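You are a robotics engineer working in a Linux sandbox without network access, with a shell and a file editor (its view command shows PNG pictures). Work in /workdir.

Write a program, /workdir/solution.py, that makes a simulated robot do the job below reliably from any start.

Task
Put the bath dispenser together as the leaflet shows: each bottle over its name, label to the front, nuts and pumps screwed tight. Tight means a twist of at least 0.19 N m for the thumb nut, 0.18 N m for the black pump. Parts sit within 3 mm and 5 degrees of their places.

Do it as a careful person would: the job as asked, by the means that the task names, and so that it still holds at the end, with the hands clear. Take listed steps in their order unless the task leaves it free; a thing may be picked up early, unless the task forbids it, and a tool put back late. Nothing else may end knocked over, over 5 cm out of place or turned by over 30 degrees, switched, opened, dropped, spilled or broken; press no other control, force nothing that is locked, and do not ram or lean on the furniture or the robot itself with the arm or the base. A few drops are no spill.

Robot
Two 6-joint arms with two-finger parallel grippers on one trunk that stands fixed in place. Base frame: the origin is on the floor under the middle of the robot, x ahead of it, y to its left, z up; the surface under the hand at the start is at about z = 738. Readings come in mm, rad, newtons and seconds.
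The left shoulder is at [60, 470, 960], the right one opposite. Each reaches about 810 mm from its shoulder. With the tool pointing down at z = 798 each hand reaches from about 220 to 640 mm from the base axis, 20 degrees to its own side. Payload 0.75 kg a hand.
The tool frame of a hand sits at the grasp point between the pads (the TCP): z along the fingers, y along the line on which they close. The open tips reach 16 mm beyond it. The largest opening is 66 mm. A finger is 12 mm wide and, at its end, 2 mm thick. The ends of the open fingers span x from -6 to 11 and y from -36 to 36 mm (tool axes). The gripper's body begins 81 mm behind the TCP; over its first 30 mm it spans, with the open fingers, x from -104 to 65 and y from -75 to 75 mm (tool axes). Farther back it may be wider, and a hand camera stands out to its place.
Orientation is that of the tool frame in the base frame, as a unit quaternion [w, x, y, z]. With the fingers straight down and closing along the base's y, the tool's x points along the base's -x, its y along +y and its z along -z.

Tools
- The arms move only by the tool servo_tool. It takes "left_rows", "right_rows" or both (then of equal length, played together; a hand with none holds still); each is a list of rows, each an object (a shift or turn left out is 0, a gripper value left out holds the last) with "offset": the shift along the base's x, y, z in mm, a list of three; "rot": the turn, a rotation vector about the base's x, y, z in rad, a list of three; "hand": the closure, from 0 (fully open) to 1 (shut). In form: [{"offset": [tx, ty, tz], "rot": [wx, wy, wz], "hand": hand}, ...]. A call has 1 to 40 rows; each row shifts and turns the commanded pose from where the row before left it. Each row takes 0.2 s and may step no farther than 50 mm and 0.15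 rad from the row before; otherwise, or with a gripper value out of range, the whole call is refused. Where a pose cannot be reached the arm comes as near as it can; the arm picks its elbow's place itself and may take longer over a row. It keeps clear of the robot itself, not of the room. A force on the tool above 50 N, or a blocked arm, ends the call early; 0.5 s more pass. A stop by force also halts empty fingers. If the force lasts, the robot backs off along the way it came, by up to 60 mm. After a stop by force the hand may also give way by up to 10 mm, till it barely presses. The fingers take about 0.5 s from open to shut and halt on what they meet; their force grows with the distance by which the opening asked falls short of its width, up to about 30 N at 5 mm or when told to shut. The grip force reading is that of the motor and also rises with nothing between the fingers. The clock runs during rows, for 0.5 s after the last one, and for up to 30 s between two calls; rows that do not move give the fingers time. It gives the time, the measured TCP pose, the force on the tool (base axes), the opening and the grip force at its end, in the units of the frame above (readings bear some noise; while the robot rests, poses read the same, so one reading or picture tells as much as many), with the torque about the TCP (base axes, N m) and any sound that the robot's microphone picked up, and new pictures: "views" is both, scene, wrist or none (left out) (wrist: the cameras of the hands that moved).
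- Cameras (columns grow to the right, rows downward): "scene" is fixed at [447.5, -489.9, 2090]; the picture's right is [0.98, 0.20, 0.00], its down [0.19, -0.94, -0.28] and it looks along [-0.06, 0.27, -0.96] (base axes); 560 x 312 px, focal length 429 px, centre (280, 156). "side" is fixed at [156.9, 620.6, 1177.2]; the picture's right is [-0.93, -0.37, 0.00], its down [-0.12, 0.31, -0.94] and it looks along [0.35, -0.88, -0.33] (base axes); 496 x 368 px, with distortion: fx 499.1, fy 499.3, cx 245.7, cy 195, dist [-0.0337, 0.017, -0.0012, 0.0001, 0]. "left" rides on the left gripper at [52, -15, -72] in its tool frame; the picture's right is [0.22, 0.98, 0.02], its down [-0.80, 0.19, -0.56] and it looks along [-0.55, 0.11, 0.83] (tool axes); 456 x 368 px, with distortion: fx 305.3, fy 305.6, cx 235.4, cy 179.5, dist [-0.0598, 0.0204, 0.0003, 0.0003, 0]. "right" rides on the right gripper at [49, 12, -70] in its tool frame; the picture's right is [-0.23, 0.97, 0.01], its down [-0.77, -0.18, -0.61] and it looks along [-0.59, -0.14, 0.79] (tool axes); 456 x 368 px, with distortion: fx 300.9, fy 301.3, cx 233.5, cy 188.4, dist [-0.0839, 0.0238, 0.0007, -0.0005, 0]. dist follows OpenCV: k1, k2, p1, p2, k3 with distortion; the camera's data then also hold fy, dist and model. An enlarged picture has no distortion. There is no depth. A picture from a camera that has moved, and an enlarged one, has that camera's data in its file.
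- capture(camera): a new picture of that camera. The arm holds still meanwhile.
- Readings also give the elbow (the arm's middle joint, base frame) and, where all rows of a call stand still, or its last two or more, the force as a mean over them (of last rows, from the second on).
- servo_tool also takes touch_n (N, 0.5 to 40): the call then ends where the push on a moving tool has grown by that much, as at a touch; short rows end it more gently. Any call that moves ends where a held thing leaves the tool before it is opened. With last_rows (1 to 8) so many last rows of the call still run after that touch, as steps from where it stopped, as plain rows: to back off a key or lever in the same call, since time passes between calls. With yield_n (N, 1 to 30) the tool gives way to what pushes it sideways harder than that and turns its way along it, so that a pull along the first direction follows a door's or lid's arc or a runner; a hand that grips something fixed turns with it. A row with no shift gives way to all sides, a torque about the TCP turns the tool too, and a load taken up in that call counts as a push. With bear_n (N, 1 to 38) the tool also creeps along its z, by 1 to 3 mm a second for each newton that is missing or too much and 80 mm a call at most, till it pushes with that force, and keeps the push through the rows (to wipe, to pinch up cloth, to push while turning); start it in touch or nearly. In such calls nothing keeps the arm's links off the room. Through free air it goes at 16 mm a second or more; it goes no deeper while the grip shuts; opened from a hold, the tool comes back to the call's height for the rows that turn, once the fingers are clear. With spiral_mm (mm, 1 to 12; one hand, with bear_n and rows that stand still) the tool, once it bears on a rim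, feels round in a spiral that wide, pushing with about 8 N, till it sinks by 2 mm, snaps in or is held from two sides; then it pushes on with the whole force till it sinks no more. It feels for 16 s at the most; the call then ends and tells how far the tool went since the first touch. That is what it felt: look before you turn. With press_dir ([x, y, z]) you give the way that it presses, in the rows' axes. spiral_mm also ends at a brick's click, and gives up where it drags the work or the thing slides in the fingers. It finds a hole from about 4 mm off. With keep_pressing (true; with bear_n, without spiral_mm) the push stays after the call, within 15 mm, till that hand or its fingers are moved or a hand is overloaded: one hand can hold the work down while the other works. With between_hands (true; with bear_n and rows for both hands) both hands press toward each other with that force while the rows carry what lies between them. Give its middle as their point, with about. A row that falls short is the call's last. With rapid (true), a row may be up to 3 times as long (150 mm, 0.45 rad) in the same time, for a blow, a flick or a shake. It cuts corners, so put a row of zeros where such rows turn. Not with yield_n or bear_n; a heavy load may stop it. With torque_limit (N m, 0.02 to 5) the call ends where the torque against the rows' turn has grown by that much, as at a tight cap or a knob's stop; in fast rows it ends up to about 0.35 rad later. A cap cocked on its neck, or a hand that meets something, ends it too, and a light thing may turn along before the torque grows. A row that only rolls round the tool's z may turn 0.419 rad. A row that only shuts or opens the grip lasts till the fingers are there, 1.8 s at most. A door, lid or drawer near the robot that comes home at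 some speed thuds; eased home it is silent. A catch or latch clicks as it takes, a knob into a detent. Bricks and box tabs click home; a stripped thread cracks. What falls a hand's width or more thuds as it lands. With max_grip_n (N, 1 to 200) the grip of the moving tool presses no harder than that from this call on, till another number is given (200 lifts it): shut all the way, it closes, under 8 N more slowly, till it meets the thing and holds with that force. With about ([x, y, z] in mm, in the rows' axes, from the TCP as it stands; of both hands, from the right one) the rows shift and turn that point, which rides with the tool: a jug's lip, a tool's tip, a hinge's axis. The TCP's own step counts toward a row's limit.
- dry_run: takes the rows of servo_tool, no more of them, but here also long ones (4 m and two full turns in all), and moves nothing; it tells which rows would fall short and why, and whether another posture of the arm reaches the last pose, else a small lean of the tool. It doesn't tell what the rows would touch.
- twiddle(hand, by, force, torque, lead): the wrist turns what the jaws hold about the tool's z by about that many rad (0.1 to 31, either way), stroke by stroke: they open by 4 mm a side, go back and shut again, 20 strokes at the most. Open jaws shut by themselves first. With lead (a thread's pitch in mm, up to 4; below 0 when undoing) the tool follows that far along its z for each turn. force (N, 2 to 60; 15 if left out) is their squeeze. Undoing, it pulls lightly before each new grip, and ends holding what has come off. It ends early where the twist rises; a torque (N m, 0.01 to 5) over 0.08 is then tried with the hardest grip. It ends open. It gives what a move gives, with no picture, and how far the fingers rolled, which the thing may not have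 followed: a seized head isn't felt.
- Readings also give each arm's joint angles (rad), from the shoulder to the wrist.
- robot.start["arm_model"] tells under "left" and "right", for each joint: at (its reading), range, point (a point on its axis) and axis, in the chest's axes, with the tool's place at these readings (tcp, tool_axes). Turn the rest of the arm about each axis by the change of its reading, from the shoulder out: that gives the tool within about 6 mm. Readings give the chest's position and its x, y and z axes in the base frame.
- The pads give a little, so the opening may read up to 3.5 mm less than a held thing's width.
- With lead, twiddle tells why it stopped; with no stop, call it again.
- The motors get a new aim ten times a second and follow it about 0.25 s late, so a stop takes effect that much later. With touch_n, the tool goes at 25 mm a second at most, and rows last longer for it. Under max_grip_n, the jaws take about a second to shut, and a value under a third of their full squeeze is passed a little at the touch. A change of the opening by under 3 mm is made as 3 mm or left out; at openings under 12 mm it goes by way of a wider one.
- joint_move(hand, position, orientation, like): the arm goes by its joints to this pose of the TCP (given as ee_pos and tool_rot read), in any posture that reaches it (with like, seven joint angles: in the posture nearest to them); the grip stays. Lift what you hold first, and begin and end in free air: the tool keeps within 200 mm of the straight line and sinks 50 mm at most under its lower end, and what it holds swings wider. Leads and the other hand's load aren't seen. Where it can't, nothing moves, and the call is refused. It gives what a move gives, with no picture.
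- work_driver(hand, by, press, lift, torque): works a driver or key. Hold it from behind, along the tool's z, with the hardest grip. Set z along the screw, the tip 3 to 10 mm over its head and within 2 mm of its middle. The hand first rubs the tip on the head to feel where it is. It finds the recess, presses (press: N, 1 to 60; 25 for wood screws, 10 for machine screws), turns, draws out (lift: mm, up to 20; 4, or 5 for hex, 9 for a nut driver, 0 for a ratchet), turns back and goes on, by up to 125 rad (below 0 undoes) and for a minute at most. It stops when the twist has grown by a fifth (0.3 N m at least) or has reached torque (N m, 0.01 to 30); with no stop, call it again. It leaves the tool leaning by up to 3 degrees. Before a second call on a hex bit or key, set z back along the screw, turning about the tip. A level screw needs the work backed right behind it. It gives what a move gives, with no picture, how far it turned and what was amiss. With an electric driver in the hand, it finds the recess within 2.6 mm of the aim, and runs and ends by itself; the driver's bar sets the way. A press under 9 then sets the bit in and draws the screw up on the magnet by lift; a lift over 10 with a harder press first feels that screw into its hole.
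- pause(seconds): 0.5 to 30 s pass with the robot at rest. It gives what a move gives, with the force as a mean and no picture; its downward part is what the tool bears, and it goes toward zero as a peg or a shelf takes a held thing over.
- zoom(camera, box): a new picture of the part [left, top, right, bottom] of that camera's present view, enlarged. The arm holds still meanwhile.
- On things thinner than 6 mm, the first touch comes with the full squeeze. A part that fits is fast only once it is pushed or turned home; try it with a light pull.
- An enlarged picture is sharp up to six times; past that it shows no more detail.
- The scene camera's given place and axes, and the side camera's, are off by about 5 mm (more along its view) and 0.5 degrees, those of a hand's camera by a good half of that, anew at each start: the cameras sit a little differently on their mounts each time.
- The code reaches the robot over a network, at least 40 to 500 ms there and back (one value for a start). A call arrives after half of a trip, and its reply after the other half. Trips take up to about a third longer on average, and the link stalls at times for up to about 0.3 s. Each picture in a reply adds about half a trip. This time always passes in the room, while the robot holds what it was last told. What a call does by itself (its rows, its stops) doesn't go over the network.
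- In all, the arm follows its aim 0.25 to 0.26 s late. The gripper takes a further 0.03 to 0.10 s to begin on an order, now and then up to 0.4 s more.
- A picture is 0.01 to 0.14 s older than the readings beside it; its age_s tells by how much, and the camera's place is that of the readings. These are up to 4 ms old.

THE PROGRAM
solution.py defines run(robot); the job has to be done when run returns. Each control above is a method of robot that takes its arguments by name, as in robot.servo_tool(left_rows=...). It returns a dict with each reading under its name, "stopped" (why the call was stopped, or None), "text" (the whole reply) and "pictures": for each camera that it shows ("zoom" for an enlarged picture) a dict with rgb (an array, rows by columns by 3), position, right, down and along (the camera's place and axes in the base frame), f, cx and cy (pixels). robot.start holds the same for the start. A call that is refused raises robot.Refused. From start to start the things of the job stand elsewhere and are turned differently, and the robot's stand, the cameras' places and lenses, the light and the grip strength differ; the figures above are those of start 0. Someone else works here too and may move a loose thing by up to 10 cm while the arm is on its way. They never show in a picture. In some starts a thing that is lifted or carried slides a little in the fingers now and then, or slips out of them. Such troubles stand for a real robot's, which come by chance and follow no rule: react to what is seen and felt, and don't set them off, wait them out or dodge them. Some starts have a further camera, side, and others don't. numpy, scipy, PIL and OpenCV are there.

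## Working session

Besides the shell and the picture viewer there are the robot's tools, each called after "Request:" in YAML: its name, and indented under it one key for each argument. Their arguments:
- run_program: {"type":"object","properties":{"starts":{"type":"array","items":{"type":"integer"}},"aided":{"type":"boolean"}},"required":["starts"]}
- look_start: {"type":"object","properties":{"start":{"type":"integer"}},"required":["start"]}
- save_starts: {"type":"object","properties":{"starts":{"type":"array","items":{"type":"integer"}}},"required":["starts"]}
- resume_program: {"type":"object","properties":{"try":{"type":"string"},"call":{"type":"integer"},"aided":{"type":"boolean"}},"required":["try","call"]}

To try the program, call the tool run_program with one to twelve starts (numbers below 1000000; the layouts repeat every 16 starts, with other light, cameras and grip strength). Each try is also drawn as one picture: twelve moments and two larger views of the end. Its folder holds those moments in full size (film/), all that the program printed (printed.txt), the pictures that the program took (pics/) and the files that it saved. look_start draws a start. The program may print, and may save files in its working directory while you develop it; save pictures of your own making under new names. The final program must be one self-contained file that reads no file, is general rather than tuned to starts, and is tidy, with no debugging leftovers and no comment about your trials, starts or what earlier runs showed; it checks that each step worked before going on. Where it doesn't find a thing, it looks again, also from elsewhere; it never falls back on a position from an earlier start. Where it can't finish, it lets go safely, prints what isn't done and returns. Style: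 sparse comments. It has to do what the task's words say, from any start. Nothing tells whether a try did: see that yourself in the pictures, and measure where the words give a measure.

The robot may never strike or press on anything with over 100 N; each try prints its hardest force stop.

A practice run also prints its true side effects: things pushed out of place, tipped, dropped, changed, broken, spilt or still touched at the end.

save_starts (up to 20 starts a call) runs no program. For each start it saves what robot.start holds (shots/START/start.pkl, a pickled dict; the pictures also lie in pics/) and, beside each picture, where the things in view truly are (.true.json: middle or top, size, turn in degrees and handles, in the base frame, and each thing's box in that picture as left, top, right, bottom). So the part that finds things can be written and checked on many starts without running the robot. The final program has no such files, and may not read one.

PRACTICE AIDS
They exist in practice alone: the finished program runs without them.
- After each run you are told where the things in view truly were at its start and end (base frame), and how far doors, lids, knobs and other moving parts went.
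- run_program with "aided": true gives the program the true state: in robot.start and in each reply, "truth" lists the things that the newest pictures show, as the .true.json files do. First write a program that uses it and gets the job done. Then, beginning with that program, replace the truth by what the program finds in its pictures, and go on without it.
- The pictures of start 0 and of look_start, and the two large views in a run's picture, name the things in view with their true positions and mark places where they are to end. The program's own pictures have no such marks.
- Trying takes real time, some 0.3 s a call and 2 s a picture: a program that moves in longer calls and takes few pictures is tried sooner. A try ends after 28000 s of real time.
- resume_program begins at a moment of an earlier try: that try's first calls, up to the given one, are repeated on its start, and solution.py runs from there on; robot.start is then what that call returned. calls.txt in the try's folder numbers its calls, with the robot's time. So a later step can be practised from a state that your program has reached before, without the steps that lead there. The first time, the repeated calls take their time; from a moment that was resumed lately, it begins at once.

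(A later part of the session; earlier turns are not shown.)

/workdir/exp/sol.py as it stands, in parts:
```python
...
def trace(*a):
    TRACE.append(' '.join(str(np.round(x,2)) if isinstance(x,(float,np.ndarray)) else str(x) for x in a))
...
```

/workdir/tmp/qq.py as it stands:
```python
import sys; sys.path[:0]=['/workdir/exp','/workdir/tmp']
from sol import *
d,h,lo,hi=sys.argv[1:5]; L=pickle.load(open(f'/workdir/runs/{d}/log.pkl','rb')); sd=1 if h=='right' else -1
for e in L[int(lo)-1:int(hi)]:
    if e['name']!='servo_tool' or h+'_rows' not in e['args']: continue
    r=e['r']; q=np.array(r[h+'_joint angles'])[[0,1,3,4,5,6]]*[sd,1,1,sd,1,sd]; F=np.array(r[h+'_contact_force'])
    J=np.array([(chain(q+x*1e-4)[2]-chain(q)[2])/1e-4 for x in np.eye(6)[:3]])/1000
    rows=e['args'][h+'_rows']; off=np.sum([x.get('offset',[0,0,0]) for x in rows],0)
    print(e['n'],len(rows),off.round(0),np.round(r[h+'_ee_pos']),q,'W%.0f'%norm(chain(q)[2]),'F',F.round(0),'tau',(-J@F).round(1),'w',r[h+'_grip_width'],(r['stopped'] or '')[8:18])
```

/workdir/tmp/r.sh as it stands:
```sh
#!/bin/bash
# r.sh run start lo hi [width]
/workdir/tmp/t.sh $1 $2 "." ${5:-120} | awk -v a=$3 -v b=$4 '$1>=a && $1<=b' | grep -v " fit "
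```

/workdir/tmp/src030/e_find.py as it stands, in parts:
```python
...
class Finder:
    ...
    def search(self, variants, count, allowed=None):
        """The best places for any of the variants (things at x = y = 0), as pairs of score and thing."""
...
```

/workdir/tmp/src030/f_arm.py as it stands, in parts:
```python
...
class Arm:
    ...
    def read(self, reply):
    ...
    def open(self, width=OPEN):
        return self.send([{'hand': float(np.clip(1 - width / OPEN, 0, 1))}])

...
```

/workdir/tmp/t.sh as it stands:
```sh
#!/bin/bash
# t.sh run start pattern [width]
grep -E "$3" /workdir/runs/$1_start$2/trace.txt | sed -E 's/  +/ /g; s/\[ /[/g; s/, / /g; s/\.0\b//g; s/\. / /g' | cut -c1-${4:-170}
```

View /workdir/runs/030_start1015/film.png

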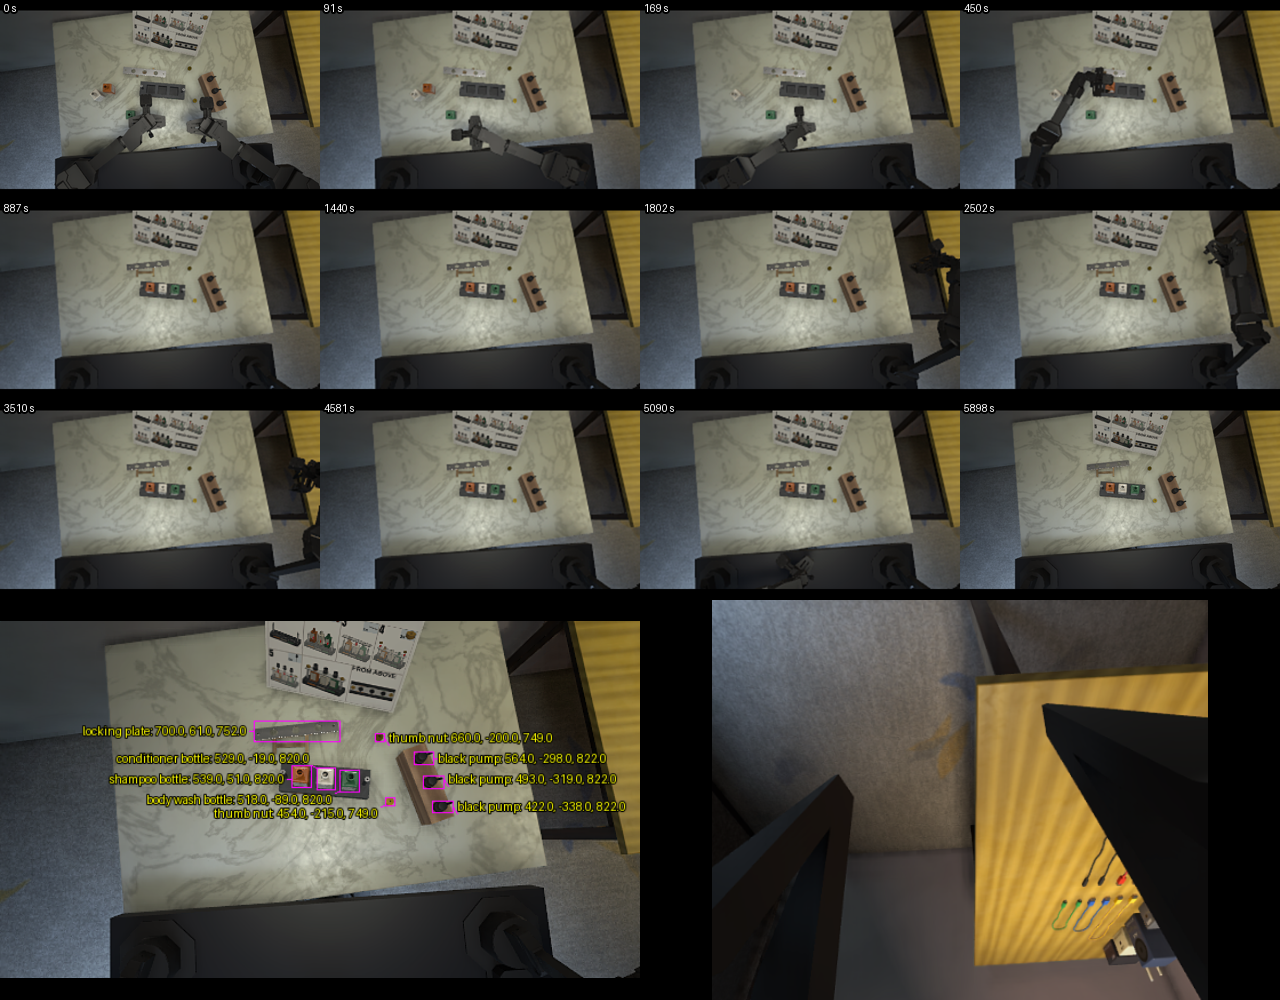

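```bash
cd /workdir && cat src/e_find.py; cat tmp/nn.py tmp/rf.py
```

```text
# ---------------------------------------------------------------- finding things

class Finder:
    """Slides the outline of a thing, as seen from above, over the edges of a view."""
    CELL, DIRECTIONS = 2, 12
    CORNER, CELLS = np.array([200, -590]), np.array([290, 560])

    def __init__(self, view, table):
        self.view, self.channels, self.maps, self.rim = view, cv2.split(view.smooth(0.7)), {}, 0
        x, y, w, h = cv2.boundingRect(view.flattened(view.valid, self.CORNER, self.CELLS, table, self.CELL)[1].astype(np.uint8))
        low = np.maximum((x - 30, y - 30), 0)
        self.corner, self.cells = self.CORNER + self.CELL * low, np.minimum((x + w + 30, y + h + 30), self.CELLS) - low

    def edges(self, z):
        if z not in self.maps:
            size, doubled = self.cells + 2 * self.rim, 0
            for channel in self.channels:
                flat, valid = self.view.flattened(channel, self.corner - self.rim * self.CELL, size * self.CELL, z)
                gx, gy = cv2.Sobel(flat, -1, 1, 0, scale=1 / 8), cv2.Sobel(flat, -1, 0, 1, scale=1 / 8)
                doubled += np.dstack([gx * gx - gy * gy, 2 * gx * gy])
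            doubled *= (cv2.erode(valid.astype(np.uint8), np.ones((7, 7))) / (norm(doubled) + 25))[..., None]
            doubled = (blur(doubled, 1.3) - 0.7 * blur(doubled, 5))[::self.CELL, ::self.CELL]
            self.maps[z] = [(doubled @ (100 * level(2 * PI * i / self.DIRECTIONS)[:2])).round().astype(np.int8)
                            for i in range(self.DIRECTIONS)]
        return self.maps[z]

    def scores(self, thing):
        eye = thing.place + 3000 * Z
        points, along = thing.outline(eye)
        use = np.flatnonzero(~thing.hides(points, eye) & (np.abs(along[:, 2]) < 0.5))
        use = use[::len(use) // 110 + 1]
        cells = (points[use, :2] / self.CELL).round().astype(int) + self.rim
        ways = ((heading(along[use].T) / PI + 0.5) * self.DIRECTIONS).round().astype(int) % self.DIRECTIONS
        total = np.zeros(self.cells[::-1], np.int16)
        for (i, j), way, z in zip(cells, ways, 4 * (points[use, 2] / 4).round()):
            total += self.edges(z)[way][j:j + self.cells[1], i:i + self.cells[0]]
        return total / np.float32(100 * len(use))

    def search(self, variants, count, allowed=None):
        """The best places for any of the variants (things at x = y = 0), as pairs of score and thing."""
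        best, which = np.full(self.cells[::-1], -1, np.float32), np.zeros(self.cells[::-1], int)
        self.rim = int(max(norm(variant.surface()[:, :2]).max() for variant in variants) / self.CELL) + 12
        for n, variant in enumerate(variants):
            scores = self.scores(variant)
            which[scores > best] = n
            best = np.maximum(best, scores)
        self.maps.clear()
        peaks = np.argwhere(best == cv2.dilate(best, np.ones((11, 11))))
        found = []
        for j, i in sorted(peaks, key=lambda peak: -best[tuple(peak)])[:600]:
            variant = variants[which[j, i]]
            thing = variant.at(shifted(variant.T, np.r_[self.corner + self.CELL * np.array([i, j]), 0]))
            if allowed is None or allowed(thing):
                found.append((float(best[j, i]), thing))
            if len(found) == count:
                break
        return found


# In degrees: the range and step of the yaws of a standing thing; the tilts and rolls of a fallen one.
YAWS = dict(stand=(180, 1.5), plate=(180, 1.5), block=(180, 2), bottle=(90, 6), nut=(12, 12), pump=(360, 8))
FALLS = dict(bottle=((0, 20, 45, 70, 90, 110), (0, 45)), plate=((0, 15, 25, 38), (-45, 0, 45)),
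             nut=((0, 38, 90, 180), (0,)), pump=((0, 30, 60, 90, 115, 180), range(0, 360, 60)))


def standing(kind, z, scale):
    return [Thing(kind, pose(Z * z, rot(Z * yaw)), scale) for yaw in np.radians(np.arange(0, *YAWS[kind]))]


def fallen(part, z, tilt):
    yaws, axis = np.radians(np.arange(0, 360, YAWS[part.kind][1])), X if part.kind == 'plate' else Z
    rolled = [part.resting(rot(Y * np.radians(tilt)) @ rot(axis * np.radians(roll)), z) for roll in FALLS[part.kind][1]]
    return [thing.at(pose(R=rot(Z * yaw)) @ thing.T) for thing in rolled for yaw in yaws]


def nearest_views(thing, views, count=5):
    points = thing.surface()
    return sorted(views, key=lambda view: -view.shows(points).mean() / norm(view.eye - thing.place))[:count]


def overlaps(thing, others):
    return any(np.mean(a.distance(b.core()) < (1 if a.kind == 'plate' else -4)) > 0.06
               for other in others for a, b in ((thing, other), (other, thing)))


def candidates(finder, variants, count, others, views, spread, allowed=lambda thing: True):
    """Things fitted to the overview, each with a rating, the best first."""
    rated = []
    for score, thing in finder.search(variants, count, lambda t: allowed(t) and not overlaps(t, others)):
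        shares = [fit(thing, [finder.view], others, spread, reaches=(3, 2, 1.4, 1))[0]]
        if views:
            shares.append(fit(thing.at(thing.T), nearest_views(thing, views), others, spread / 10, reaches=(2, 1.4, 1))[0])
        rated.append((score + 2 * np.mean(shares), thing))
    return sorted(rated, key=lambda pair: -pair[0])


def find_rest(plate, views, others):
    """The rest, of which only the ends stick out under the plate."""
    def support(rest):
        share, count = fit(rest, views, others, STANDING / 2 + GROWING, reaches=(5, 4, 3, 2, 1.4, 1))
        return (share - 0.25) * count

    trials = itertools.product((-4, 4), np.arange(-0.6, 0.61, 0.1), (0.97, 1.07, 1.17))
    return max((Thing('rest', plate.T @ pose(Y * y, rot(Z * yaw)), scale) for y, yaw, scale in trials), key=support)


def find_all(overview, views, table):
    """The stand, the parts and what holds them: from the overview, or else from the hands' pictures."""
    things = []

    def take(count, variants, spread=STANDING, **options):
        wanted = len(things) + count
        for view in [overview] + views:
            for rating, thing in candidates(Finder(view, table), variants, count + 5, things, views, spread, **options):
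                trace('candidate', view.name, thing.kind, rating, thing.place)  #D
                if rating > (0.95 if view is overview else 1.15) and not overlaps(thing, things):
                    things.append(thing)
                if len(things) == wanted:
                    return things[-1]
        raise Failed(f'a {variants[0].kind} was not found')

    stand = take(1, sum([standing('stand', table, k) for k in np.arange(0.88, 1.13, 0.03)], []), STANDING + GROWING)
    fit(stand, [overview] + nearest_views(stand, views, 10), [], STANDING + GROWING, reaches=(2, 1.4, 1, 1))
    k = stand.scale
    take(3, standing('bottle', table, k))
    plate = take(1, standing('plate', table + REST_TOP, k), STANDING + RISING)
    block = take(1, standing('block', table, k))
    take(3, standing('pump', table + BLOCK_TOP * k, k), allowed=lambda t: np.all(np.abs(block.local(t.place)[:2]) < (95, 12)))
    things.append(find_rest(plate, [overview] + nearest_views(plate, views, 2), things))
    take(2, standing('nut', table, k))
    return things


class Tracker:
    """Finds the whole pose of a part that may have fallen, lie or lean anyhow."""

    def __init__(self, part, others, table):
        self.part, self.others, self.table = part, others, table
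        self.random = np.random.default_rng(0)

    def gap(self, thing):
        """How far the thing floats over all that could bear it, or lies in the table."""
        points = thing.surface()
        height = points[:, 2].min() - self.table
        return max(-height, min([height] + [other.distance(points).min() for other in self.others]), 0)

    def discord(self, thing, view):
        """How far the colour at a pose is from the part's own."""
        off = norm(hue_of(thing, view) - self.part.hue) - 0.08 - 0.2 * norm(self.part.hue)
        return np.clip(2 * off, 0, 0.4) * (view.name == 'scene')

    def clash(self, thing):
        """How much of the thing lies in another one, or is another one."""
        points = thing.core()[::3]
        gaps = np.min([other.distance(points) for other in self.others], 0)
        return max(np.mean(gaps < -4) - 0.2, np.mean(gaps < 2) - 0.55, 0)

    def rated(self, T, views):
        thing = self.part.at(T)
        spread = LOOSE if len(views) > 1 else LOOSE * (1, 1, 0.02, 0.3, 0.3, 1, 1)
        share, count = fit(thing, views, self.others, spread, pose(thing.middle()), WIDE)
        gap = self.gap(thing) - 17 * (len(views) == 1)
        floating = max(gap - 3, 0) + 3 * np.clip(gap - 1.5, 0, 3) * (thing.kind == 'nut')
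        remote = max(norm((np.abs(thing.middle()) - SHOULDER)[:2]) - 725, 0)
        leaning = abs(np.sin(2 * tilt_of(thing.T)))
        doubt = 0.01 * floating + 0.004 * remote + 0.07 * leaning + self.clash(thing) + self.discord(thing, views[0])
        return share * count / (count + 15 * len(views)) - doubt, thing

    def best(self, poses, views):
        return sorted((self.rated(T, views) for T in poses), key=lambda pair: -pair[0])

    def leads(self, view, searched, heights):
        """Groups of poses that fit the searched part of one view at about the same spot, the likeliest first."""
        finder, found = Finder(searched, self.table), []
        for z, tilt in itertools.product(heights, FALLS[self.part.kind][0]):
            found += finder.search(fallen(self.part, self.table + z, tilt), 3,
                                   lambda t: self.discord(t, view) < 0.3 and self.clash(t) < 0.4)
        found = self.best([self.part.T, self.part.noted] + [thing.T for _, thing in found], [view])
        while found and found[0][0] > 0.2:
            ray, size = unit(found[0][1].middle() - view.eye), np.ptp(self.part.core(), axis=0).max()
            near = [norm(np.cross(thing.middle() - view.eye, ray)) < 0.5 * size for _, thing in found]
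            trace('lead', view.name, found[0][0], found[0][1].middle(), np.degrees(tilt_of(found[0][1].T)), sum(near))  #D
            yield [thing for _, thing in itertools.compress(found, near)]
            found = list(itertools.compress(found, np.logical_not(near)))

    def settled(self, lead, views):
        """The best pose and its rating, from guesses along the first view's line of sight and from shaking them."""
        deeper = [shifted(t.T, by * unit(t.middle() - views[0].eye)) for t in lead[:24] for by in (-14, 14)]
        found = self.best([t.T for t in lead] + deeper, views)
        for size in 0.5, 0.3, 0.15, 0.05:
            shaken = [shifted(turned(t.T, self.random.normal(0, size, 3) * 15 / self.radii(t) @ t.T[:3, :3].T, t.middle()),
                              self.random.normal(0, 3, 3)) for _, t in found[:4] * 5]
            found = sorted(found[:4] + self.best(shaken, views), key=lambda pair: -pair[0])
        rating, thing = found[0]
        for up in Z, -Z:
            if thing.T[:3, 2] @ up > np.cos(1.2 / self.radii(thing).max()):
                thing.T = turned(thing.T, aligning(thing.T[:3, 2], up), thing.middle())
        return rating, thing.T

    @staticmethod
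    def radii(thing):
        extent = np.ptp(thing.local(thing.core()), axis=0) / 2
        return np.hypot(np.roll(extent, 1), np.roll(extent, 2))


# ---------------------------------------------------------------- reading labels and name tags

def front_patches(thing, xs, y, zs, views, others):
    """The colours of a grid on a thing's front from each view that shows it, with the view's sharpness."""
    grid = thing.point(np.stack(np.broadcast_arrays(xs, y, zs[:, None]), -1))
    points = grid[::3, ::3].reshape(-1, 3)
    for view in views:
        facing = -unit(view.eye - points.mean(0)) @ thing.T[:3, 1]
        if facing > 0.1 and view.shows(points).all() and not any(t.hides(points, view.eye, 1).any() for t in others):
            yield sample(view.rgb, view.pixels(grid)).astype(float), min(facing * view.f / view.depth(points).mean(), 1)


def label_signs(bottle, views, others):
    """For each quarter turn: the evidence that it brings the label to the bottle's front."""
    zs, signs = np.arange(39.0, 94), np.zeros(4)
    shading = np.vander((zs - 66) / 28, 3)
    for quarter in range(4):
        face = bottle.at(bottle.T @ pose(R=rot(Z * quarter * PI / 2)))
        for patch, sharpness in front_patches(face, np.arange(-12.0, 13), -25, zs, views, others):
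            profile, fits = np.log(patch.mean((1, 2)) + 5), []
            for shift in np.arange(-4.8, 5, 0.6):
                lines = sum(ink * np.exp(-0.5 * (zs - z - shift) ** 2 / (size ** 2 + 0.5 / sharpness ** 2))
                            for z, size, ink in LABEL_LINES)
                terms = np.c_[-lines, shading]
                weights = np.linalg.lstsq(terms, profile, rcond=None)[0]
                fits.append(weights[0] / (np.std(profile - terms @ weights) + 0.008))
            trace('label', quarter, sharpness, max(fits))  #D
            signs[quarter] += max(sharpness - 0.13, 0) * np.clip(max(fits) - 3, -1.5, 2)
    return signs


def hue(colours):
    logs = np.log(np.reshape(colours, (-1, 3)) + 8)
    return np.median(logs - logs.mean(1, keepdims=True), axis=0)


def hue_of(part, view):
    if part.kind != 'bottle':
        return hue(view.colours(np.split(part.core(), 2)[1]))
    rim = level(np.arange(0, 2 * PI, 0.1))
    rim *= 21 / np.abs(rim).max(1, keepdims=True)
    return hue(view.colours(part.point(np.concatenate([rim + z * Z for z in (99, 102, 105)]))))


def assign(seen, known):
    """For each seen hue the index of the known one that it is; one may be unseen."""
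    seen, known = np.array(seen), np.array(known)
    if np.isnan(seen[:, 0]).sum() > 1:
        raise Failed('the name tags cannot be read')
    return min(itertools.permutations(range(len(known))), key=lambda order: np.nansum((seen - known[list(order)]) ** 2))


def tag_hues(stand, x, views, others):
    """The hue of a name tag against the slate, from each view that shows it."""
    patches = front_patches(stand, x + np.arange(-24.0, 25, 2), -45, np.arange(13.0, 38), views, others)
    return [hue(patch[:14]) - hue(patch[20:]) for patch, _ in patches]
import sys; sys.path[:0]=['/workdir/exp','/workdir/tmp']
from rf import *
d=sys.argv[1]; R=Run(d); N=pickle.load(open(f'/workdir/runs/{d}/notes.pkl','rb')); ims=[]
def views_of(e):
    V=[]
    for n,name,T,valid in e['views'][1:]:
        v=View(list(R.L[n-1]['pics'].values())[0]); v.T=T; v.name=name; v.valid=np.unpackbits(valid)[:v.valid.size].reshape(v.valid.shape); V.append(v)
    return V
for e in N:
    if str(e['n']) not in sys.argv[2:]: continue
    V=views_of(e); o=[Thing(*x) for x in e['others']]; t=Thing(e['kind'],e['T'],e['k'])
    print(e['n'],e['hue'],[(t.at(T).middle().round(0),round(np.degrees(tilt_of(T)))) for T in e['lead'][:8]],len(e['lead']))
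    for T in t.T, turned(t.T,X*PI,t.middle()):
        u=t.at(T); print('   ',fit(u,V,o,LOOSE,pose(u.middle()),(5,4,3,2,1.4,1,.6)),u.middle(),np.degrees(tilt_of(u.T)))
    for v in V: ims.append(draw(v,[t],o))
mont(ims,'/workdir/tmp/m.png',4,0.8)
import sys; sys.path[:0]=['/workdir/exp','/workdir/tmp']
from off import *; from load import load; from mont import mont
class Run:
    def __init__(s,d):
        s.L=load(d); s.F,s.V=pickle.load(open(f'/workdir/runs/{d}/fits.pkl','rb'))
    def view(s,n):
        v=View(list(s.L[n-1]['pics'].values())[0]); v.T=s.V[n]['T']; v.name=s.V[n]['name']; v.valid=np.unpackbits(s.V[n]['valid'])[:v.valid.size].reshape(v.valid.shape); return v
    def fits(s,n): return [f for f in s.F if f['n']==n]
    def get(s,f): return Thing(f['kind'],f['T'],f['k']),[s.view(n) for n in f['views']],[Thing(k,T,f['k']) for k,T in f['others']]
def draw(v,things,others=[],cols=((0,255,0),(0,0,255),(255,0,0)),up=1):
    im=cv2.resize(v.rgb[:,:,::-1].copy(),None,fx=up,fy=up)
    for t,c in zip(things,cols):
        p,_=seen_edges(v,t,others)
        for u in (v.pixels(p)+.5)*up-.5: cv2.circle(im,tuple(u.round().astype(int)),1,c,-1)
    return im
```

```bash
cd /workdir && python3 build.py - && python3 tmp/nn.py 030_start1015 431; cat src/c_shapes.py
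```

```text
431 [ 0.    0.02 -0.01] [(array([658.,  75., 758.]), 40), (array([642.,  48., 813.]), 47), (array([655.,  56., 771.]), 41), (array([648.,  67., 792.]), 43), (array([644.,  66., 804.]), 43), (array([649.,  41., 792.]), 43), (array([655.,  43., 771.]), 41), (array([646.,  28., 804.]), 43)] 62
    (0.2532345118010823, 527) [650.87  55.51 852.93] 72.03204910196256
    (0.24847504721308578, 509) [651.35  51.98 851.45] 107.78581479525002
# ---------------------------------------------------------------- shapes

class Shape:
    """Upright blocks and cylinders: their edges, to be seen, and their planes, to hide and to hit things."""
    SIDES = 12

    def __init__(self, spacing=2.5):
        self.spacing = spacing
        self.lines, self.marks = np.zeros((0, 4, 3)), np.zeros((0, 2))
        self.planes = np.zeros((0, self.SIDES + 2, 4))

    def edge(self, points, along, face, other, sharp, rounding):
        self.lines = np.r_[self.lines, np.stack(np.broadcast_arrays(points, along, face, other), 1)]
        self.marks = np.r_[self.marks, np.tile([sharp and not rounding, rounding], (len(points), 1))]

    def spaced(self, a, b):
        n = max(1, int(round(norm(b - a) / self.spacing)))
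        return a + (np.arange(n)[:, None] + 0.5) / n * (b - a)

    def solid(self, at, reach, low, high):
        normals = np.r_[level(np.arange(self.SIDES) * 2 * PI / self.SIDES), [Z, -Z]]
        offsets = normals @ at + np.r_[reach(normals[:-2]), high, -low]
        self.planes = np.r_[self.planes, np.c_[normals, -offsets][None]]

    def block(self, length, width, low, high, at=(0, 0), rounding=0.0, hollow=False):
        at, half = np.r_[at, 0], np.array([length / 2, width / 2, 0])
        inner = half - rounding * (X + Y)
        for out in X, Y, -X, -Y:
            along = np.cross(Z, out)
            a, b = at + (out - along) * inner, at + (out + along) * inner
            self.edge(self.spaced(a, b) + (high - rounding) * Z, along, Z, Z if hollow else out, True, rounding)
            if not hollow:
                self.edge(self.spaced(a, b) + (low + rounding) * Z, along, -Z, out, True, rounding)
                self.edge(b + self.spaced((low + rounding) * Z, (high - rounding) * Z), Z, out, along, True, rounding)
        if not hollow:
            self.solid(at, lambda n: np.abs(n) @ inner + 0.7 * rounding, low + 0.3 * rounding, high - 0.3 * rounding)
        return self

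    def cylinder(self, radius, low, high, at=(0, 0), rounding=0.0, hollow=False, points=12):
        at, n = np.r_[at, 0], max(points, int(2 * PI * radius / self.spacing))
        out = level(np.arange(n) * 2 * PI / n)
        self.edge(at + out * (radius - rounding) + (high - rounding) * Z, np.cross(Z, out),
                  Z, Z if hollow else out, True, rounding)
        if not hollow:
            self.edge(at + out * radius + low * Z, np.cross(Z, out), -Z, out, True, 0)
            for way in Z, -Z:
                self.edge(at + self.spaced(low * Z, (high - rounding) * Z), way, 0 * Z, 0 * Z, False, radius)
            self.solid(at, lambda n: np.full(len(n), 0.965 * radius - 0.2 * rounding), low, high - 0.3 * rounding)
        return self

    def sticker(self, width, low, high, y):
        corners = np.array([[-width / 2, y, low], [width / 2, y, low], [width / 2, y, high], [-width / 2, y, high]])
        for a, b in zip(corners, np.roll(corners, 1, 0)):
            self.edge(self.spaced(a, b), unit(b - a), -Y, -Y, True, 0)
        return self

    def outline(self, eye):
        """Points of the edges that face the eye, and their directions."""
        points, along, face, other = self.lines.transpose(1, 0, 2)
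        ray = eye - points
        a, b = (face * ray).sum(1) > 0, (other * ray).sum(1) >= 0
        use = (a != b) | (a & (self.marks[:, 0] > 0))
        out = unit(np.cross(along[use], ray[use]))
        out *= np.where((out * (face + other)[use]).sum(1) < 0, -1, 1)[:, None]
        return points[use] + out * self.marks[use, 1:], along[use]

    def hides(self, points, eye, margin):
        start = self.planes[..., :3] @ points.T + self.planes[..., 3:] - margin
        slope = self.planes[..., :3] @ (eye - points).T + 1e-9
        t = -start / slope
        return (np.where(slope < 0, t, 0).max(1) < np.where(slope > 0, t, 1).min(1)).any(0)

    def distance(self, points):
        return (self.planes[..., :3] @ points.T + self.planes[..., 3:]).max(1).min(0)


# Proportions of the parts, which all share one scale. Fronts face local -y; a pump's spout points along local x.
PITCH, STUD_X = 72.0, 122.3
SLAB_TOP, FLOOR, POST_TOP, STUD_TOP = 40.0, 14.8, 121.0, 136.0
BODY_TOP, NECK_TOP = 105.3, 133.3
REST_TOP = 12.0
NUT_SET, PUMP_SET, PUMP_HOME = 131.5, 122.7, 117.3
PLATE_THICK, NUT_TOP, BLOCK_TOP, COLLAR_TOP, PUMP_TOP, TUBE = 5.0, 16.0, 105.0, 19.0, 41.5, 88.5
LABEL_LINES = (85, 1.6, 0.45), (75, 0.8, 0.5), (65, 1.8, 1.0), (42.5, 1.3, 0.3)  # height, size, darkness


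def make_shapes():
    stand, plate = Shape().block(280, 90, 0, SLAB_TOP), Shape().block(276.5, 44, 0, PLATE_THICK)
    for x in -PITCH, 0, PITCH:
        stand.block(52.4, 52.4, FLOOR, SLAB_TOP, (x, 0), hollow=True)
        plate.cylinder(13.5, 0, PLATE_THICK, (x, 0), hollow=True)
    for x in -STUD_X, STUD_X:
        stand.cylinder(7, SLAB_TOP, POST_TOP, (x, 0)).cylinder(2.9, POST_TOP, STUD_TOP, (x, 0), rounding=0.8)
        plate.cylinder(4, 0, PLATE_THICK, (x, 0), hollow=True)
    return dict(
        stand=stand, plate=plate, block=Shape().block(230, 70, 0, BLOCK_TOP),
        rest=Shape(1.5).block(11, 56, -12, 0, (-51.5, 0)).block(11, 56, -12, 0, (51.5, 0)).block(92, 17, -12, -6),
        bottle=Shape(2).block(50, 50, -0.5, BODY_TOP, rounding=6).cylinder(11.6, BODY_TOP, NECK_TOP)
        .cylinder(7.4, 0, NECK_TOP, hollow=True).sticker(40.4, 35.5, 96.5, -25.3),
        nut=Shape(1.2).cylinder(12.7, 4.5, NUT_TOP).cylinder(7, 0, 4.5).cylinder(3.3, 0, NUT_TOP, hollow=True),
        pump=Shape(1.5).cylinder(16.1, 0, COLLAR_TOP, rounding=2.6).cylinder(13.4, 27.3, PUMP_TOP, rounding=3)
        .block(22, 7, 31, 38, (21, 0), rounding=3.4).cylinder(2.15, -TUBE, 0, points=36),
        spout=Shape().block(16, 7, 28, 40, (25, 0)))


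SHAPES = make_shapes()
WEIGHTS, HEAVIEST = dict(bottle=5.1, plate=2.65), 8.0  # N, on the safe side


class Thing:
    def __init__(self, kind, T, scale=1.0):
        self.kind, self.shape, self.T, self.scale = kind, SHAPES[kind], T, scale
        self.weight, self.signs, self.hue, self.noted = WEIGHTS.get(kind, 0) * scale ** 3, np.zeros(4), None, T

    def at(self, T):
        moved = copy.copy(self)
        moved.T = T
        return moved

    @property
    def place(self):
        return self.T[:3, 3]

    def local(self, points):
        return (points - self.place) @ self.T[:3, :3] / self.scale

    def point(self, local):
        return apply(self.T, np.asarray(local, float) * self.scale)

    def outline(self, eye):
        points, along = self.shape.outline(self.local(eye))
        return self.point(points), along @ self.T[:3, :3].T

    def hides(self, points, eye, margin=-0.3):
        return self.shape.hides(self.local(points), self.local(eye), margin)

    def distance(self, points):
        return self.shape.distance(self.local(points)) * self.scale

    def surface(self):
        lines, rounding = self.shape.lines[::3], self.shape.marks[::3, 1:]
        return self.point(lines[:, 0] + unit(lines[:, 2] + lines[:, 3]) * rounding)

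    def core(self):
        """Points on and in the thing, leaving out a pump's tube."""
        points = self.surface()
        points = points[self.local(points)[:, 2] > -1]
        return np.r_[points, (points + points.mean(0)) / 2]

    def middle(self):
        return self.core().mean(0)

    def resting(self, R, z):
        """The thing turned as R, with its middle at x = y = 0 and its lowest point at z."""
        thing = self.at(pose(R=R))
        return self.at(pose(np.r_[-thing.middle()[:2], z - thing.surface()[:, 2].min()], R))
```

View /workdir/tmp/m.png

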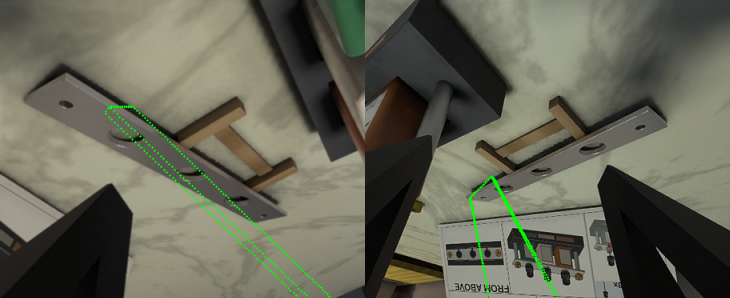

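```bash
cd /workdir && tmp/r.sh 030 1015 399 432 170 | grep -v '  fit' | head -60; python3 tmp/qq.py 030_start1015 left 407 413 | cut -c1-200
```

```text
399 673 check stand 0.69 0.7 [0.3 0 0 0 -0 0 ]
399 673 check block 0.73 0.73 [0 0 0 -0 -0 0.]
399 673 check plate 0.59 0.59 [-0 0.1 -0 0 -0 0 ]
399 673 check pump 0.6 0.6 [0 0.1 -0 -0 -0 0.3]
399 673 check pump 0.56 0.55 [-0 0.1 0 -0 -0 -0.5]
399 673 check pump 0.57 0.56 [-0 0.1 0 -0 -0 0.3]
399 673 check nut 0.36 0.35 [0 -0 -0 -0 -0 -0.2]
399 673 check nut 0.58 0.57 [-0 0 -0 -0 -0 0.1]
399 673 LEG plate left lean 35 w 54.67 [108.36 -2.8 1.99] [654.28 79.69 752.57] [334.89 -14.76 741.25] tilt [0 0.] margin 8
403 689 locate plate 0.75 [-0.1 -0.4 0.3 -0 -0 -0.3]
406 691 locate plate 0.74 [0 0.1 0.3 0 -0 -0 ]
406 691 settle 4.2 -6.8
407 692 settle 0.4 0.4
407 692 settle 4.1 -13.6
408 694 settle 0.4 -0.7
409 695 gripped plate 53.8 54.67 [-2.1 0 0 -0.1 -0.1 -0.4]
410 698 !! stopped in row 6 (left hand): the held thing left the tool; the commanded pose is now the measured one | 
410 698 TROUBLE in carry the plate slipped out of the fingers
410 698 TROUBLE the plate slipped out of the fingers
411 698 spy pic#184 []
412 699 !! stopped in row 1 (left hand): the held thing left the tool; the commanded pose is now the measured one | 
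424 706 locate stand 0.69 [0.3 0 0 0 -0 0 ]
424 706 locate block 0.74 [-0 0 0 -0 -0 0.]
424 706 check pump 0.6 0.6 [0 0.1 -0 -0 -0 0.3]
424 706 check pump 0.56 0.56 [-0 0.1 0 -0 -0 -0.5]
424 706 check pump 0.57 0.57 [-0 0.1 0 -0 -0 0.3]
424 706 check nut 0.36 0.36 [0 -0 -0 -0 -0 -0.2]
424 706 check nut 0.58 0.58 [-0 0 -0 -0 -0 0.2]
424 706 lead scene 0.38 [657.58 74.63 758.37] 40.04 62
431 758 REFOUND plate 0.42 3 [650.58 52.26 848.58] 72.96 1.54
431 758 TRUE None
431 758 lead scene 0.57 [773.64 -587.95 837.29] 58.28 3
407 2 [ 4.  3. -7.] [669. 196. 780.] [-0.47  1.01  0.98  0.29  0.59 -0.53] W559 F [-16.   8.   4.] tau [ 0.2  2.1 -1.1] w 65.5 
408 3 [  4.  -1. -14.] [673. 195. 767.] [-0.47  1.05  0.95  0.29  0.58 -0.54] W563 F [-16.   7.   4.] tau [ 0.3  1.9 -1. ] w 65.5 
409 1 [0 0 0] [675. 195. 768.] [-0.47  1.06  0.93  0.29  0.59 -0.54] W565 F [-13.   6.   4.] tau [ 0.3  1.9 -0.7] w 53.8 
410 6 [ 3. -2. 61.] [674. 195. 809.] [-0.47  0.98  0.95  0.26  0.65 -0.51] W563 F [-6.  3.  0.] tau [-0.   0.3 -0.6] w 0.0 in row 6 (
412 2 [ 1. -1.  3.] [674. 196. 808.] [-0.47  0.98  0.95  0.26  0.65 -0.51] W563 F [-2.  1.  0.] tau [ 0.1  0.3 -0.1] w 0.0 in row 1 (
413 1 [0 0 0] [674. 196. 808.] [-0.47  0.98  0.95  0.26  0.65 -0.51] W563 F [-3.  2. -1.] tau [-0.3 -0.5 -0.6] w 16.0 
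```

```bash
cd /workdir && cat > tmp/sl.py <<'EOF'
import glob,re,sys
for d in sorted(glob.glob('/workdir/runs/02[5-8]_start*')+glob.glob('/workdir/runs/03*_start*')):
    try: L=open(d+'/trace.txt').read().splitlines()
    except Exception: continue
    out=[]; cur=None
    for l in L:
        w=l.split()
        if ' LEG ' in l:
            m=re.search(r'LEG (\w+) (\w+) lean (\S+) w (\S+) \[\s*(\S+)',l); k=m[1][:2]
            if k=='pl': k+='(%s%s,%d)'%('H' if float(m[4])>50 else 'S',m[3],abs(float(m[5])))
            out.append(k)
        if ' gripped ' in l: t0=float(w[1])
        if 'TROUBLE in carry' in l and ('slip' in l or 'slid' in l): out[-1]+='!%s%d'%('D' if 'slipped' in l else 's',float(w[1])-t0)
    print(d[14:],' '.join(out))
EOF
python3 tmp/sl.py | cut -c1-170
```

```text
025_start36 bo bo bo bo bo bo bo bo bo!s9 bo bo
025_start38 bo bo bo bo bo pl(H40.0,105)!D11 pl(S20.0,41)!D3 pl(H-20.0,105) pl(S20.0,0) nu nu nu nu pu pu pu pu pu
025_start43 bo bo bo bo bo!s6 bo pl(H5.0,109) pl(S20.0,0)!D6 pl(S20.0,0) nu!D5 nu nu nu nu nu pu pu pu pu
025_start45 bo bo bo bo bo bo pl(S20.0,16) pl(S5.0,0) nu nu pu pu pu pu pu pu
025_start47 bo bo bo bo pl(S15.0,114) pl(H0.0,102) pl(S20.0,0) nu nu nu pu pu pu
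025_start49 bo bo bo bo bo bo pl(S40.0,26)
025_start51 bo!s3 bo bo bo bo bo pl(S30.0,34) nu nu nu pu pu pu
025_start53 bo bo bo bo bo bo pl(H5.0,104) pl(S0.0,0) nu nu pu pu pu pu
025_start55 bo bo bo bo bo bo pl(H35.0,108) pl(S20.0,25) nu nu nu pu pu pu
026_start36 bo bo bo bo pl(S20.0,126) pl(S35.0,36) nu nu nu pu pu pu
026_start38 bo bo bo bo bo pl(H40.0,105) pl(S20.0,0) nu nu nu nu pu pu pu
026_start45 bo bo bo bo bo bo pl(S20.0,16) pl(S5.0,0) nu nu pu pu pu
026_start48 bo bo bo bo bo pl(S15.0,35) nu nu pu pu pu
026_start49 bo bo!s2 bo bo bo bo bo pl(S40.0,26) nu nu pu pu pu
026_start50 bo bo bo!s3 bo bo pl(H40.0,110) pl(S20.0,0)!D8 pl(S20.0,0) nu nu nu pu pu pu
026_start56 bo bo bo bo bo bo pl(S0.0,37)!D6 pl(S0.0,0) pl(S0.0,0) pl(S0.0,0) pl(S0.0,0) pl(S0.0,0) pl(S0.0,0) pl(S0.0,0) pl(S0.0,0) pl(S0.0,0) pl(S0.0,0) pl(S0.0,0)
026_start58 bo bo bo bo bo bo pl(H30.0,116) pl(S20.0,0) nu nu nu pu pu pu
026_start60 bo bo bo bo bo bo nu pl(S5.0,33) nu nu pu pu pu
026_start62 bo bo bo bo bo nu pl(S-30.0,0) pl(S5.0,0) nu nu pu pu pu
027_start56 bo bo bo bo bo bo pl(S0.0,26) nu nu pu pu pu
027_start66 bo bo bo bo pl(H35.0,110) pl(S20.0,0) nu nu!D2 nu nu pu pu pu
027_start67 bo bo bo bo bo pl(S30.0,34) nu nu nu pu pu pu
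027_start69 bo bo bo bo bo bo pl(S35.0,24) nu nu pu pu pu
027_start71 bo bo bo bo bo bo bo pl(H35.0,108) pl(S20.0,25)!D8 pl(S20.0,25)!D3 pl(S20.0,25) nu nu nu pu pu pu pu
027_start72 bo bo bo bo bo bo pl(S0.0,37) nu nu pu pu pu
027_start73 bo bo bo bo bo bo pl(S35.0,27) nu nu pu pu pu
027_start75 bo bo bo bo bo pl(H5.0,109) pl(S20.0,0) nu nu nu pu pu pu
027_start78 bo bo bo bo bo nu pl(S-30.0,0) pl(S5.0,0) nu nu pu pu pu
027_start79 bo bo bo bo pl(S15.0,114) pl(S30.0,33) nu nu nu pu pu pu
028_start1000 bo bo bo bo bo bo pl(S-5.0,26) nu nu pu pu pu
028_start1001 bo bo bo bo bo bo bo pl(S35.0,27) nu nu pu pu pu
028_start1002 bo bo bo bo bo pl(H30.0,116) pl(S20.0,0) nu nu nu pu pu pu
028_start1003 bo bo bo bo bo pl(H5.0,109) pl(S20.0,0) nu nu nu nu nu nu nu nu nu nu nu nu nu nu nu nu nu nu nu nu
028_start1004 bo bo bo bo bo bo nu pl(S5.0,33) nu nu pu pu pu pu
028_start1005 bo bo bo bo bo bo pl(S20.0,0) pl(S5.0,0) nu nu pu pu pu
028_start1006 bo bo bo bo bo nu pl(H0.0,104) pl(S5.0,0) pl(S-5.0,0) nu nu pu pu pu
028_start1007 bo bo bo bo pl(S15.0,114) pl(H0.0,102) pl(S20.0,0) nu nu nu nu pu pu pu
028_start1008 bo bo bo bo bo pl(S15.0,35) nu nu pu pu pu
028_start1009 bo bo bo bo bo bo pl(S40.0,26) nu nu pu pu pu pu
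030_start1010 bo bo bo bo pl(H35.0,110) pl(S20.0,0) nu nu nu pu pu pu
030_start1011 bo bo bo bo bo pl(S30.0,34) nu nu nu pu pu pu
030_start1012 bo bo bo bo bo nu pl(S20.0,126) pl(S40.0,36)!D2 pl(S40.0,36) nu nu pu pu pu
030_start1013 bo bo!s3 bo bo bo bo bo pl(S35.0,24) nu nu pu pu pu
030_start1014 bo bo bo bo bo!s2 bo pl(H-40.0,105) pl(H35.0,105) pl(S20.0,0) nu nu nu nu pu pu pu
030_start1015 bo bo!s18 bo bo bo bo bo pl(H35.0,108)!D3 pl(S15.0,0) pl(H30.0,108) pl(H25.0,108) pl(H40.0,108) pl(H35.0,108)
030_start1016 bo bo bo bo bo bo pl(S0.0,37) nu nu pu pu pu
030_start1017 bo bo bo bo bo bo!s5 bo pl(S25.0,38) nu nu pu pu pu
030_start1019 bo bo bo bo bo pl(H5.0,109) pl(S20.0,0) nu nu nu pu pu pu
030_start1022 bo bo bo bo bo bo nu pl(S-30.0,0) pl(S5.0,0)!D7 pl(H15.0,104) pl(S0.0,0)!D2 pl(S0.0,0) nu nu pu pu pu
```

```bash
cd /workdir && cat tmp/ov.py; echo ----; cat tmp/st.py; echo ----; cat tmp/gp.py; echo ----; cat exp/e10.py; echo ----; cat tmp/plan.py; ls -t tmp/*.py | head -40 | tr '\n' ' '; tmp/t.sh 030 1015 'LEG plate' 170
```

```text
import sys; sys.path[:0]=['/workdir/exp','/workdir/tmp']
from rf import *
def overviews(R):
    """stitched overviews of a run: list of (call number, view)"""
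    out=[];cur=[]
    T=[v['T'] for v in R.V.values() if v['name']=='scene']
    for e in R.L+[dict(name='x')]:
        if e['name']=='zoom' and e['args']['camera']=='scene': cur.append(e)
        else:
            if len(cur)>5:
                w=[round(c['args']['box'][2]-c['args']['box'][0],2) for c in cur]; m=max(set(w),key=w.count)
                v=stitched([View(c['pics']['zoom']) for c,a in zip(cur,w) if a==m]); v.T=T[-1] if T else v.T; out.append((cur[-1]['n'],v))
            cur=[]
    return out
def flat(v,p,z,half=150,step=.5):
    n=int(2*half/step); return cv2.flip(cv2.transpose(v.flattened(v.rgb,np.array(p[:2])-half,(n,n),z,step)[0]),-1)[:,:,::-1].copy()
----
import glob,re,numpy as np,collections
S=collections.defaultdict(list); Z=collections.defaultdict(list)
for f in sorted(glob.glob('/workdir/runs/02[678]_start*/trace.txt')):
    name=f.split('/')[-2]; peck=False; sh=[]
    for l in open(f):
        w=l.split()
        if ' LEG ' in l: peck=False
        if ' PECK ' in l: peck=True
        if ' SEATED ' in l:
            v=[float(x) for x in l[l.index('[')+1:l.index(']')].split()]
            Z[w[3],peck].append((v[2],name,w[0])); peck=False
        if ' locate stand' in l: sh.append(float(w[4]))
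    print(name,len(sh),np.percentile(sh,[0,10,50,90]).round(2))
for k,v in Z.items():
    v.sort(); print(k,len(v),np.percentile([x[0] for x in v],[5,50,95]).round(1),v[:2],v[-5:])
----
# room of the hand at each SEATED (pose from the pivot of the last in-hand fit, lowered to the seated reading)
import sys,glob; sys.path[:0]=['/workdir/exp','/workdir/tmp']
from off import *
P=world(0); P=P[0] if isinstance(P,tuple) else P; out=collections.defaultdict(list)
for d in sorted(glob.glob('/workdir/runs/02[678]_start*')):
    L=pickle.load(open(d+'/log.pkl','rb')); F,_=pickle.load(open(d+'/fits.pkl','rb')); peck=False
    for l in open(d+'/trace.txt'):
        w=l.split()
        if ' LEG ' in l: arm=P.arms[w[4]]; peck=False
        if ' PECK ' in l: peck=True
        if ' SEATED ' not in l: continue
        n=int(w[0]); f=[f for f in F if f['n']<=n and f['spread'][0]==1.5][-1]
        m=max(i for i in range(f['n']) if L[i]['name']=='servo_tool')
        arm.read(L[m]['r']); A=arm.T; arm.read(L[n-1]['r'])
        T=arm.T@inv(A)@f['pivot']@pose((-PAD_X,0,3-TIP))
        o=[Thing(k,T_,f['k']) for k,T_ in f['others']]; P.table=o[0].place[2]; P.farthest=700
        b=arm.body(arm.kin.joints(T),arm.width+6); b[:,2]=np.maximum(b[:,2],P.table+5)
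        out[w[3],peck].append((round(float(P.room(b[b[:,3]>0],o)),1),round(float(P.room(b[b[:,3]==0],o)),1),d[14:],n))
for k,v in out.items(): print(k,len(v),sorted(v)[:4],'|',sorted(v,key=lambda x:x[1])[:2])
----
# fault injection: drop parts at random moments of the carry
KINDS=('bottle','plate','nut','pump'); SCREW=False; SHARE=dict(bottle=.6,plate=1,nut=1,pump=.67)
RNG=None; DUE=[None]
_travel=Cell.travel
def travel(self,arm,T):
    if not (arm.held and DUE[0] is arm.held): return _travel(self,arm,T)
    DUE[0]=None
    for o in self.arms.values():
        if o is not arm: self.park(o)
    path=self.route(arm,T); f=RNG.uniform(0,1); arm.go(path[:max(1,int(len(path)*f))],.7)
    part=arm.held; trace('DROP',part.kind,f,part.place-Z*self.table); arm.held=None; w=arm.width
    arm.open(w+5); arm.send([{},{}]); arm.held=part; arm.width=w; arm.shut()
Cell.travel=travel
if not SCREW: Handler.screw=lambda s,*p: None
_install=Job.install
def install(self,part,spot):
    DUE[0]=part if part.kind in KINDS and RNG.uniform()<SHARE[part.kind] else None
    self.troubles=0
    try: _install(self,part,spot); trace('INSTALLED',part.kind,self.troubles); print('OK',part.kind,self.troubles)
    except (Failed,SystemError) as e:
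        trace('GIVEUP',part.kind,e); print('GIVEUP',part.kind); self.done.append(part); self.release()
        if part.kind in('bottle','plate'): raise Failed('stop')
Job.install=install
_release=Job.release
def release(self):
    _release(self); self.troubles+=1
    if self.troubles==4: raise SystemError
Job.release=release
def main(robot,run=run):
    global RNG
    RNG=np.random.default_rng(int(abs(robot.start['pictures']['scene']['position'][0])*100)+SALT); run(robot)
SALT=0
----
import sys; sys.path[:0]=['/workdir/exp']
from off import *
SEED=int(os.environ.get('SEED',0)); ONLY=os.environ.get('ONLY','bnp')
def bring(P,t,goal,out):
    s=t.kind[:2]+':'
    for n in P.every('nut') if t.kind not in LEAD else []:
        if P.hemmed_in(n,t,goal): bring(P,n,None,out)
    for leg in range(4):
        try: w=P.next_leg(t,goal); a,g,to=w.arm,w.grasp,w.end
        except Failed:
            s+='FAIL'; t.T=t.T if goal is None else goal; break
        s+='%s%d'%(a.name[0].upper(),round(np.degrees(g.lean)))+('n' if t.kind=='bottle' and g.width<30 else '')+('@%d'%abs(apply(g.T,(PAD_X,0,13))[0])+'h'*g.in_hole+('D%d'%norm(to[:3,3]-t.place))*(g.lift==0)+'s'*int(abs(g.T[2,1])>.01) if t.kind=='plate' else '')+'!'*MARGINS.index(P.margin)
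        try:
            a.q=a.kin.joints(t.T@g.T); a.held,a.grip,a.width=t,inv(g.T),g.width; a.rounding=0*Z
            h=P.haul(a) if t.kind=='bottle' and a.strain(a.T) else 0*Z
            a.q=a.kin.joints(shifted(t.T@g.T,Z*g.lift+h))
            if norm(h): s+='H%d'%norm(h)
            if a.strain(a.T)>.05: s+='S%.1f'%a.strain(a.T)
            if g.lift:
                t.T=a.T@a.grip; G=shifted(to@g.T,Z*(g.lift+4)); t1=time.time(); p=P.low_route(a,G); t1=time.time()-t1; o=P.route(a,G)
                def stat(p):
                    Q=np.array([a.q]+list(p)); c=np.array([(a.kin.tool(q)@a.grip)[:3,3] for q in Q]); d=norm(np.diff(c,axis=0)); return '%d/%d'%(d.sum(),(d*(c[1:,2]-P.table)).sum()/d.sum())
                if os.environ.get('LOW'): s+='[%s>%s %.0fs]'%(stat(o),p and stat(p),t1)
        except Failed: s+='NOROUTE'
        a.held=None; t.T=to
        if goal is None or norm(to[:3,3]-goal[:3,3])<1: break
    out.append(s)
def screw(P,t,turns,out):
    sw=P.sweeps(t); a=None; tot=0; L=[]
    try:
        while tot<turns*2*PI and len(L)<40:
            (a,l,_),ys=w=P.long_stroke(t,sw,a); d=min(ys[0]-ys[-1],turns*2*PI-tot+.01); tot+=d; t.T=t.T@pose(R=rot(-Z*d)); L.append((a.name[0].upper(),round(np.degrees(l))))
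    except Failed: out[-1]+='STUCK'
    for k in (-1,1):
        s2,y2=P.short_stroke(t,sw,w[0],k); out[-1]+='<%s%d,%d,%d>'%(s2.arm.name[0],round(np.degrees(s2.lean)),len(y2),norm(s2.arm.wrist(pose(t.place)@round_grasp(t,y2.mean(),s2.lean).T))) if os.environ.get('SHORT') else ''
    out[-1]+='(%d%s%d)'%(len(L),''.join(sorted({x[0] for x in L})),max([x[1] for x in L]+[0])); t.T=shifted(t.T,-5*Z)
for i in map(int,sys.argv[1:]):
    rng=np.random.default_rng(SEED*100+i)
    P=world(i); K=lambda k:[t for t in P.things if t.kind==k]; S=K('stand')[0]; out=[]; t0=time.time(); at=lambda *p: pose(S.point(p),S.T[:3,:3])
    if SEED:
        for t in P.things:
            if t.kind in('block','pump','rest'): continue
            for _ in range(30):
                n=t.at(shifted(turned(t.T,Z*rng.uniform(-1,1)*(3 if t.kind=='bottle' else .15),t.place),np.r_[rng.uniform(-25,25,2),0]))
                if all(o.distance(n.surface()).min()>22 and n.distance(o.surface()).min()>22 for o in P.besides(t) if o.kind!='rest'):
                    if t.kind=='plate': K('rest')[0].T=n.T@inv(t.T)@K('rest')[0].T
                    t.T=n.T; break
    for b,x in zip(sorted(K('bottle'),key=lambda t:t.name)[::-1] if not SEED else rng.permutation(K('bottle')),(-72,0,72)):
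        if 'b' in ONLY: bring(P,b,at(x,0,FLOOR),out)
        else: b.T=at(x,0,FLOOR)
    bring(P,K('plate')[0],at(0,0,POST_TOP),out)
    if 'n' in ONLY:
        for t,x in zip(sorted(K('nut'),key=lambda t:t.place[0]),(-STUD_X,STUD_X)): bring(P,t,at(x,0,NUT_SET),out); screw(P,t,6,out)
    if 'p' in ONLY:
        for t,x in zip(sorted(K('pump'),key=lambda t:t.place[0]),(-72,0,72)): bring(P,t,at(x,0,FLOOR+PUMP_SET),out); screw(P,t,rng.uniform(1.7,2.7),out)
    print(i,*out,'%.0fs'%(time.time()-t0),flush=True)
tmp/sl.py tmp/ih10.py tmp/ih5.py tmp/ih9.py tmp/ih7.py tmp/ih8.py tmp/edit3.py tmp/ih6.py tmp/edit2.py tmp/edit1.py tmp/gp.py tmp/st.py tmp/nn.py tmp/ovl.py tmp/e8.py tmp/e7.py tmp/mv.py tmp/rs4.py tmp/e6.py tmp/e5.py tmp/rs3.py tmp/sw.py tmp/e4.py tmp/ih4.py tmp/e3.py tmp/ih3.py tmp/ih2.py tmp/ih.py tmp/w2.py tmp/rs2.py tmp/e2.py tmp/rs.py tmp/e1.py tmp/st4.py tmp/tt.py tmp/e.py tmp/x.py tmp/plan.py tmp/st3.py tmp/st2.py 399 673 LEG plate left lean 35 w 54.67 [108.36 -2.8 1.99] [654.28 79.69 752.57] [334.89 -14.76 741.25] tilt [0 0.] margin 8
811 2732 LEG plate left lean 15 w 42.95 [0 0 -0.56] [544.9 201.44 839.18] [334.75 -14.9 741.25] tilt [37 0.] margin 8
880 3054 LEG plate left lean 30 w 54.67 [108.36 -2.44 1.04] [194.85 197.26 765.25] [409.84 179.79 741.25] tilt [75 0.] margin 8
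944 3339 LEG plate left lean 25 w 54.67 [108.36 -2.06 0.16] [191.92 200.95 764.22] [350.03 0.26 741.25] tilt [74 0.] margin 8
999 3563 LEG plate left lean 40 w 54.67 [108.36 -3.14 2.89] [188.94 203.5 764.39] [409.84 179.79 741.25] tilt [80 0.] margin 8
1438 5562 LEG plate left lean 35 w 54.67 [-108.36 -2.8 1.99] [188.89 93.76 778.62] [350.11 44.76 741.25] tilt [72 0.] margin 8
```

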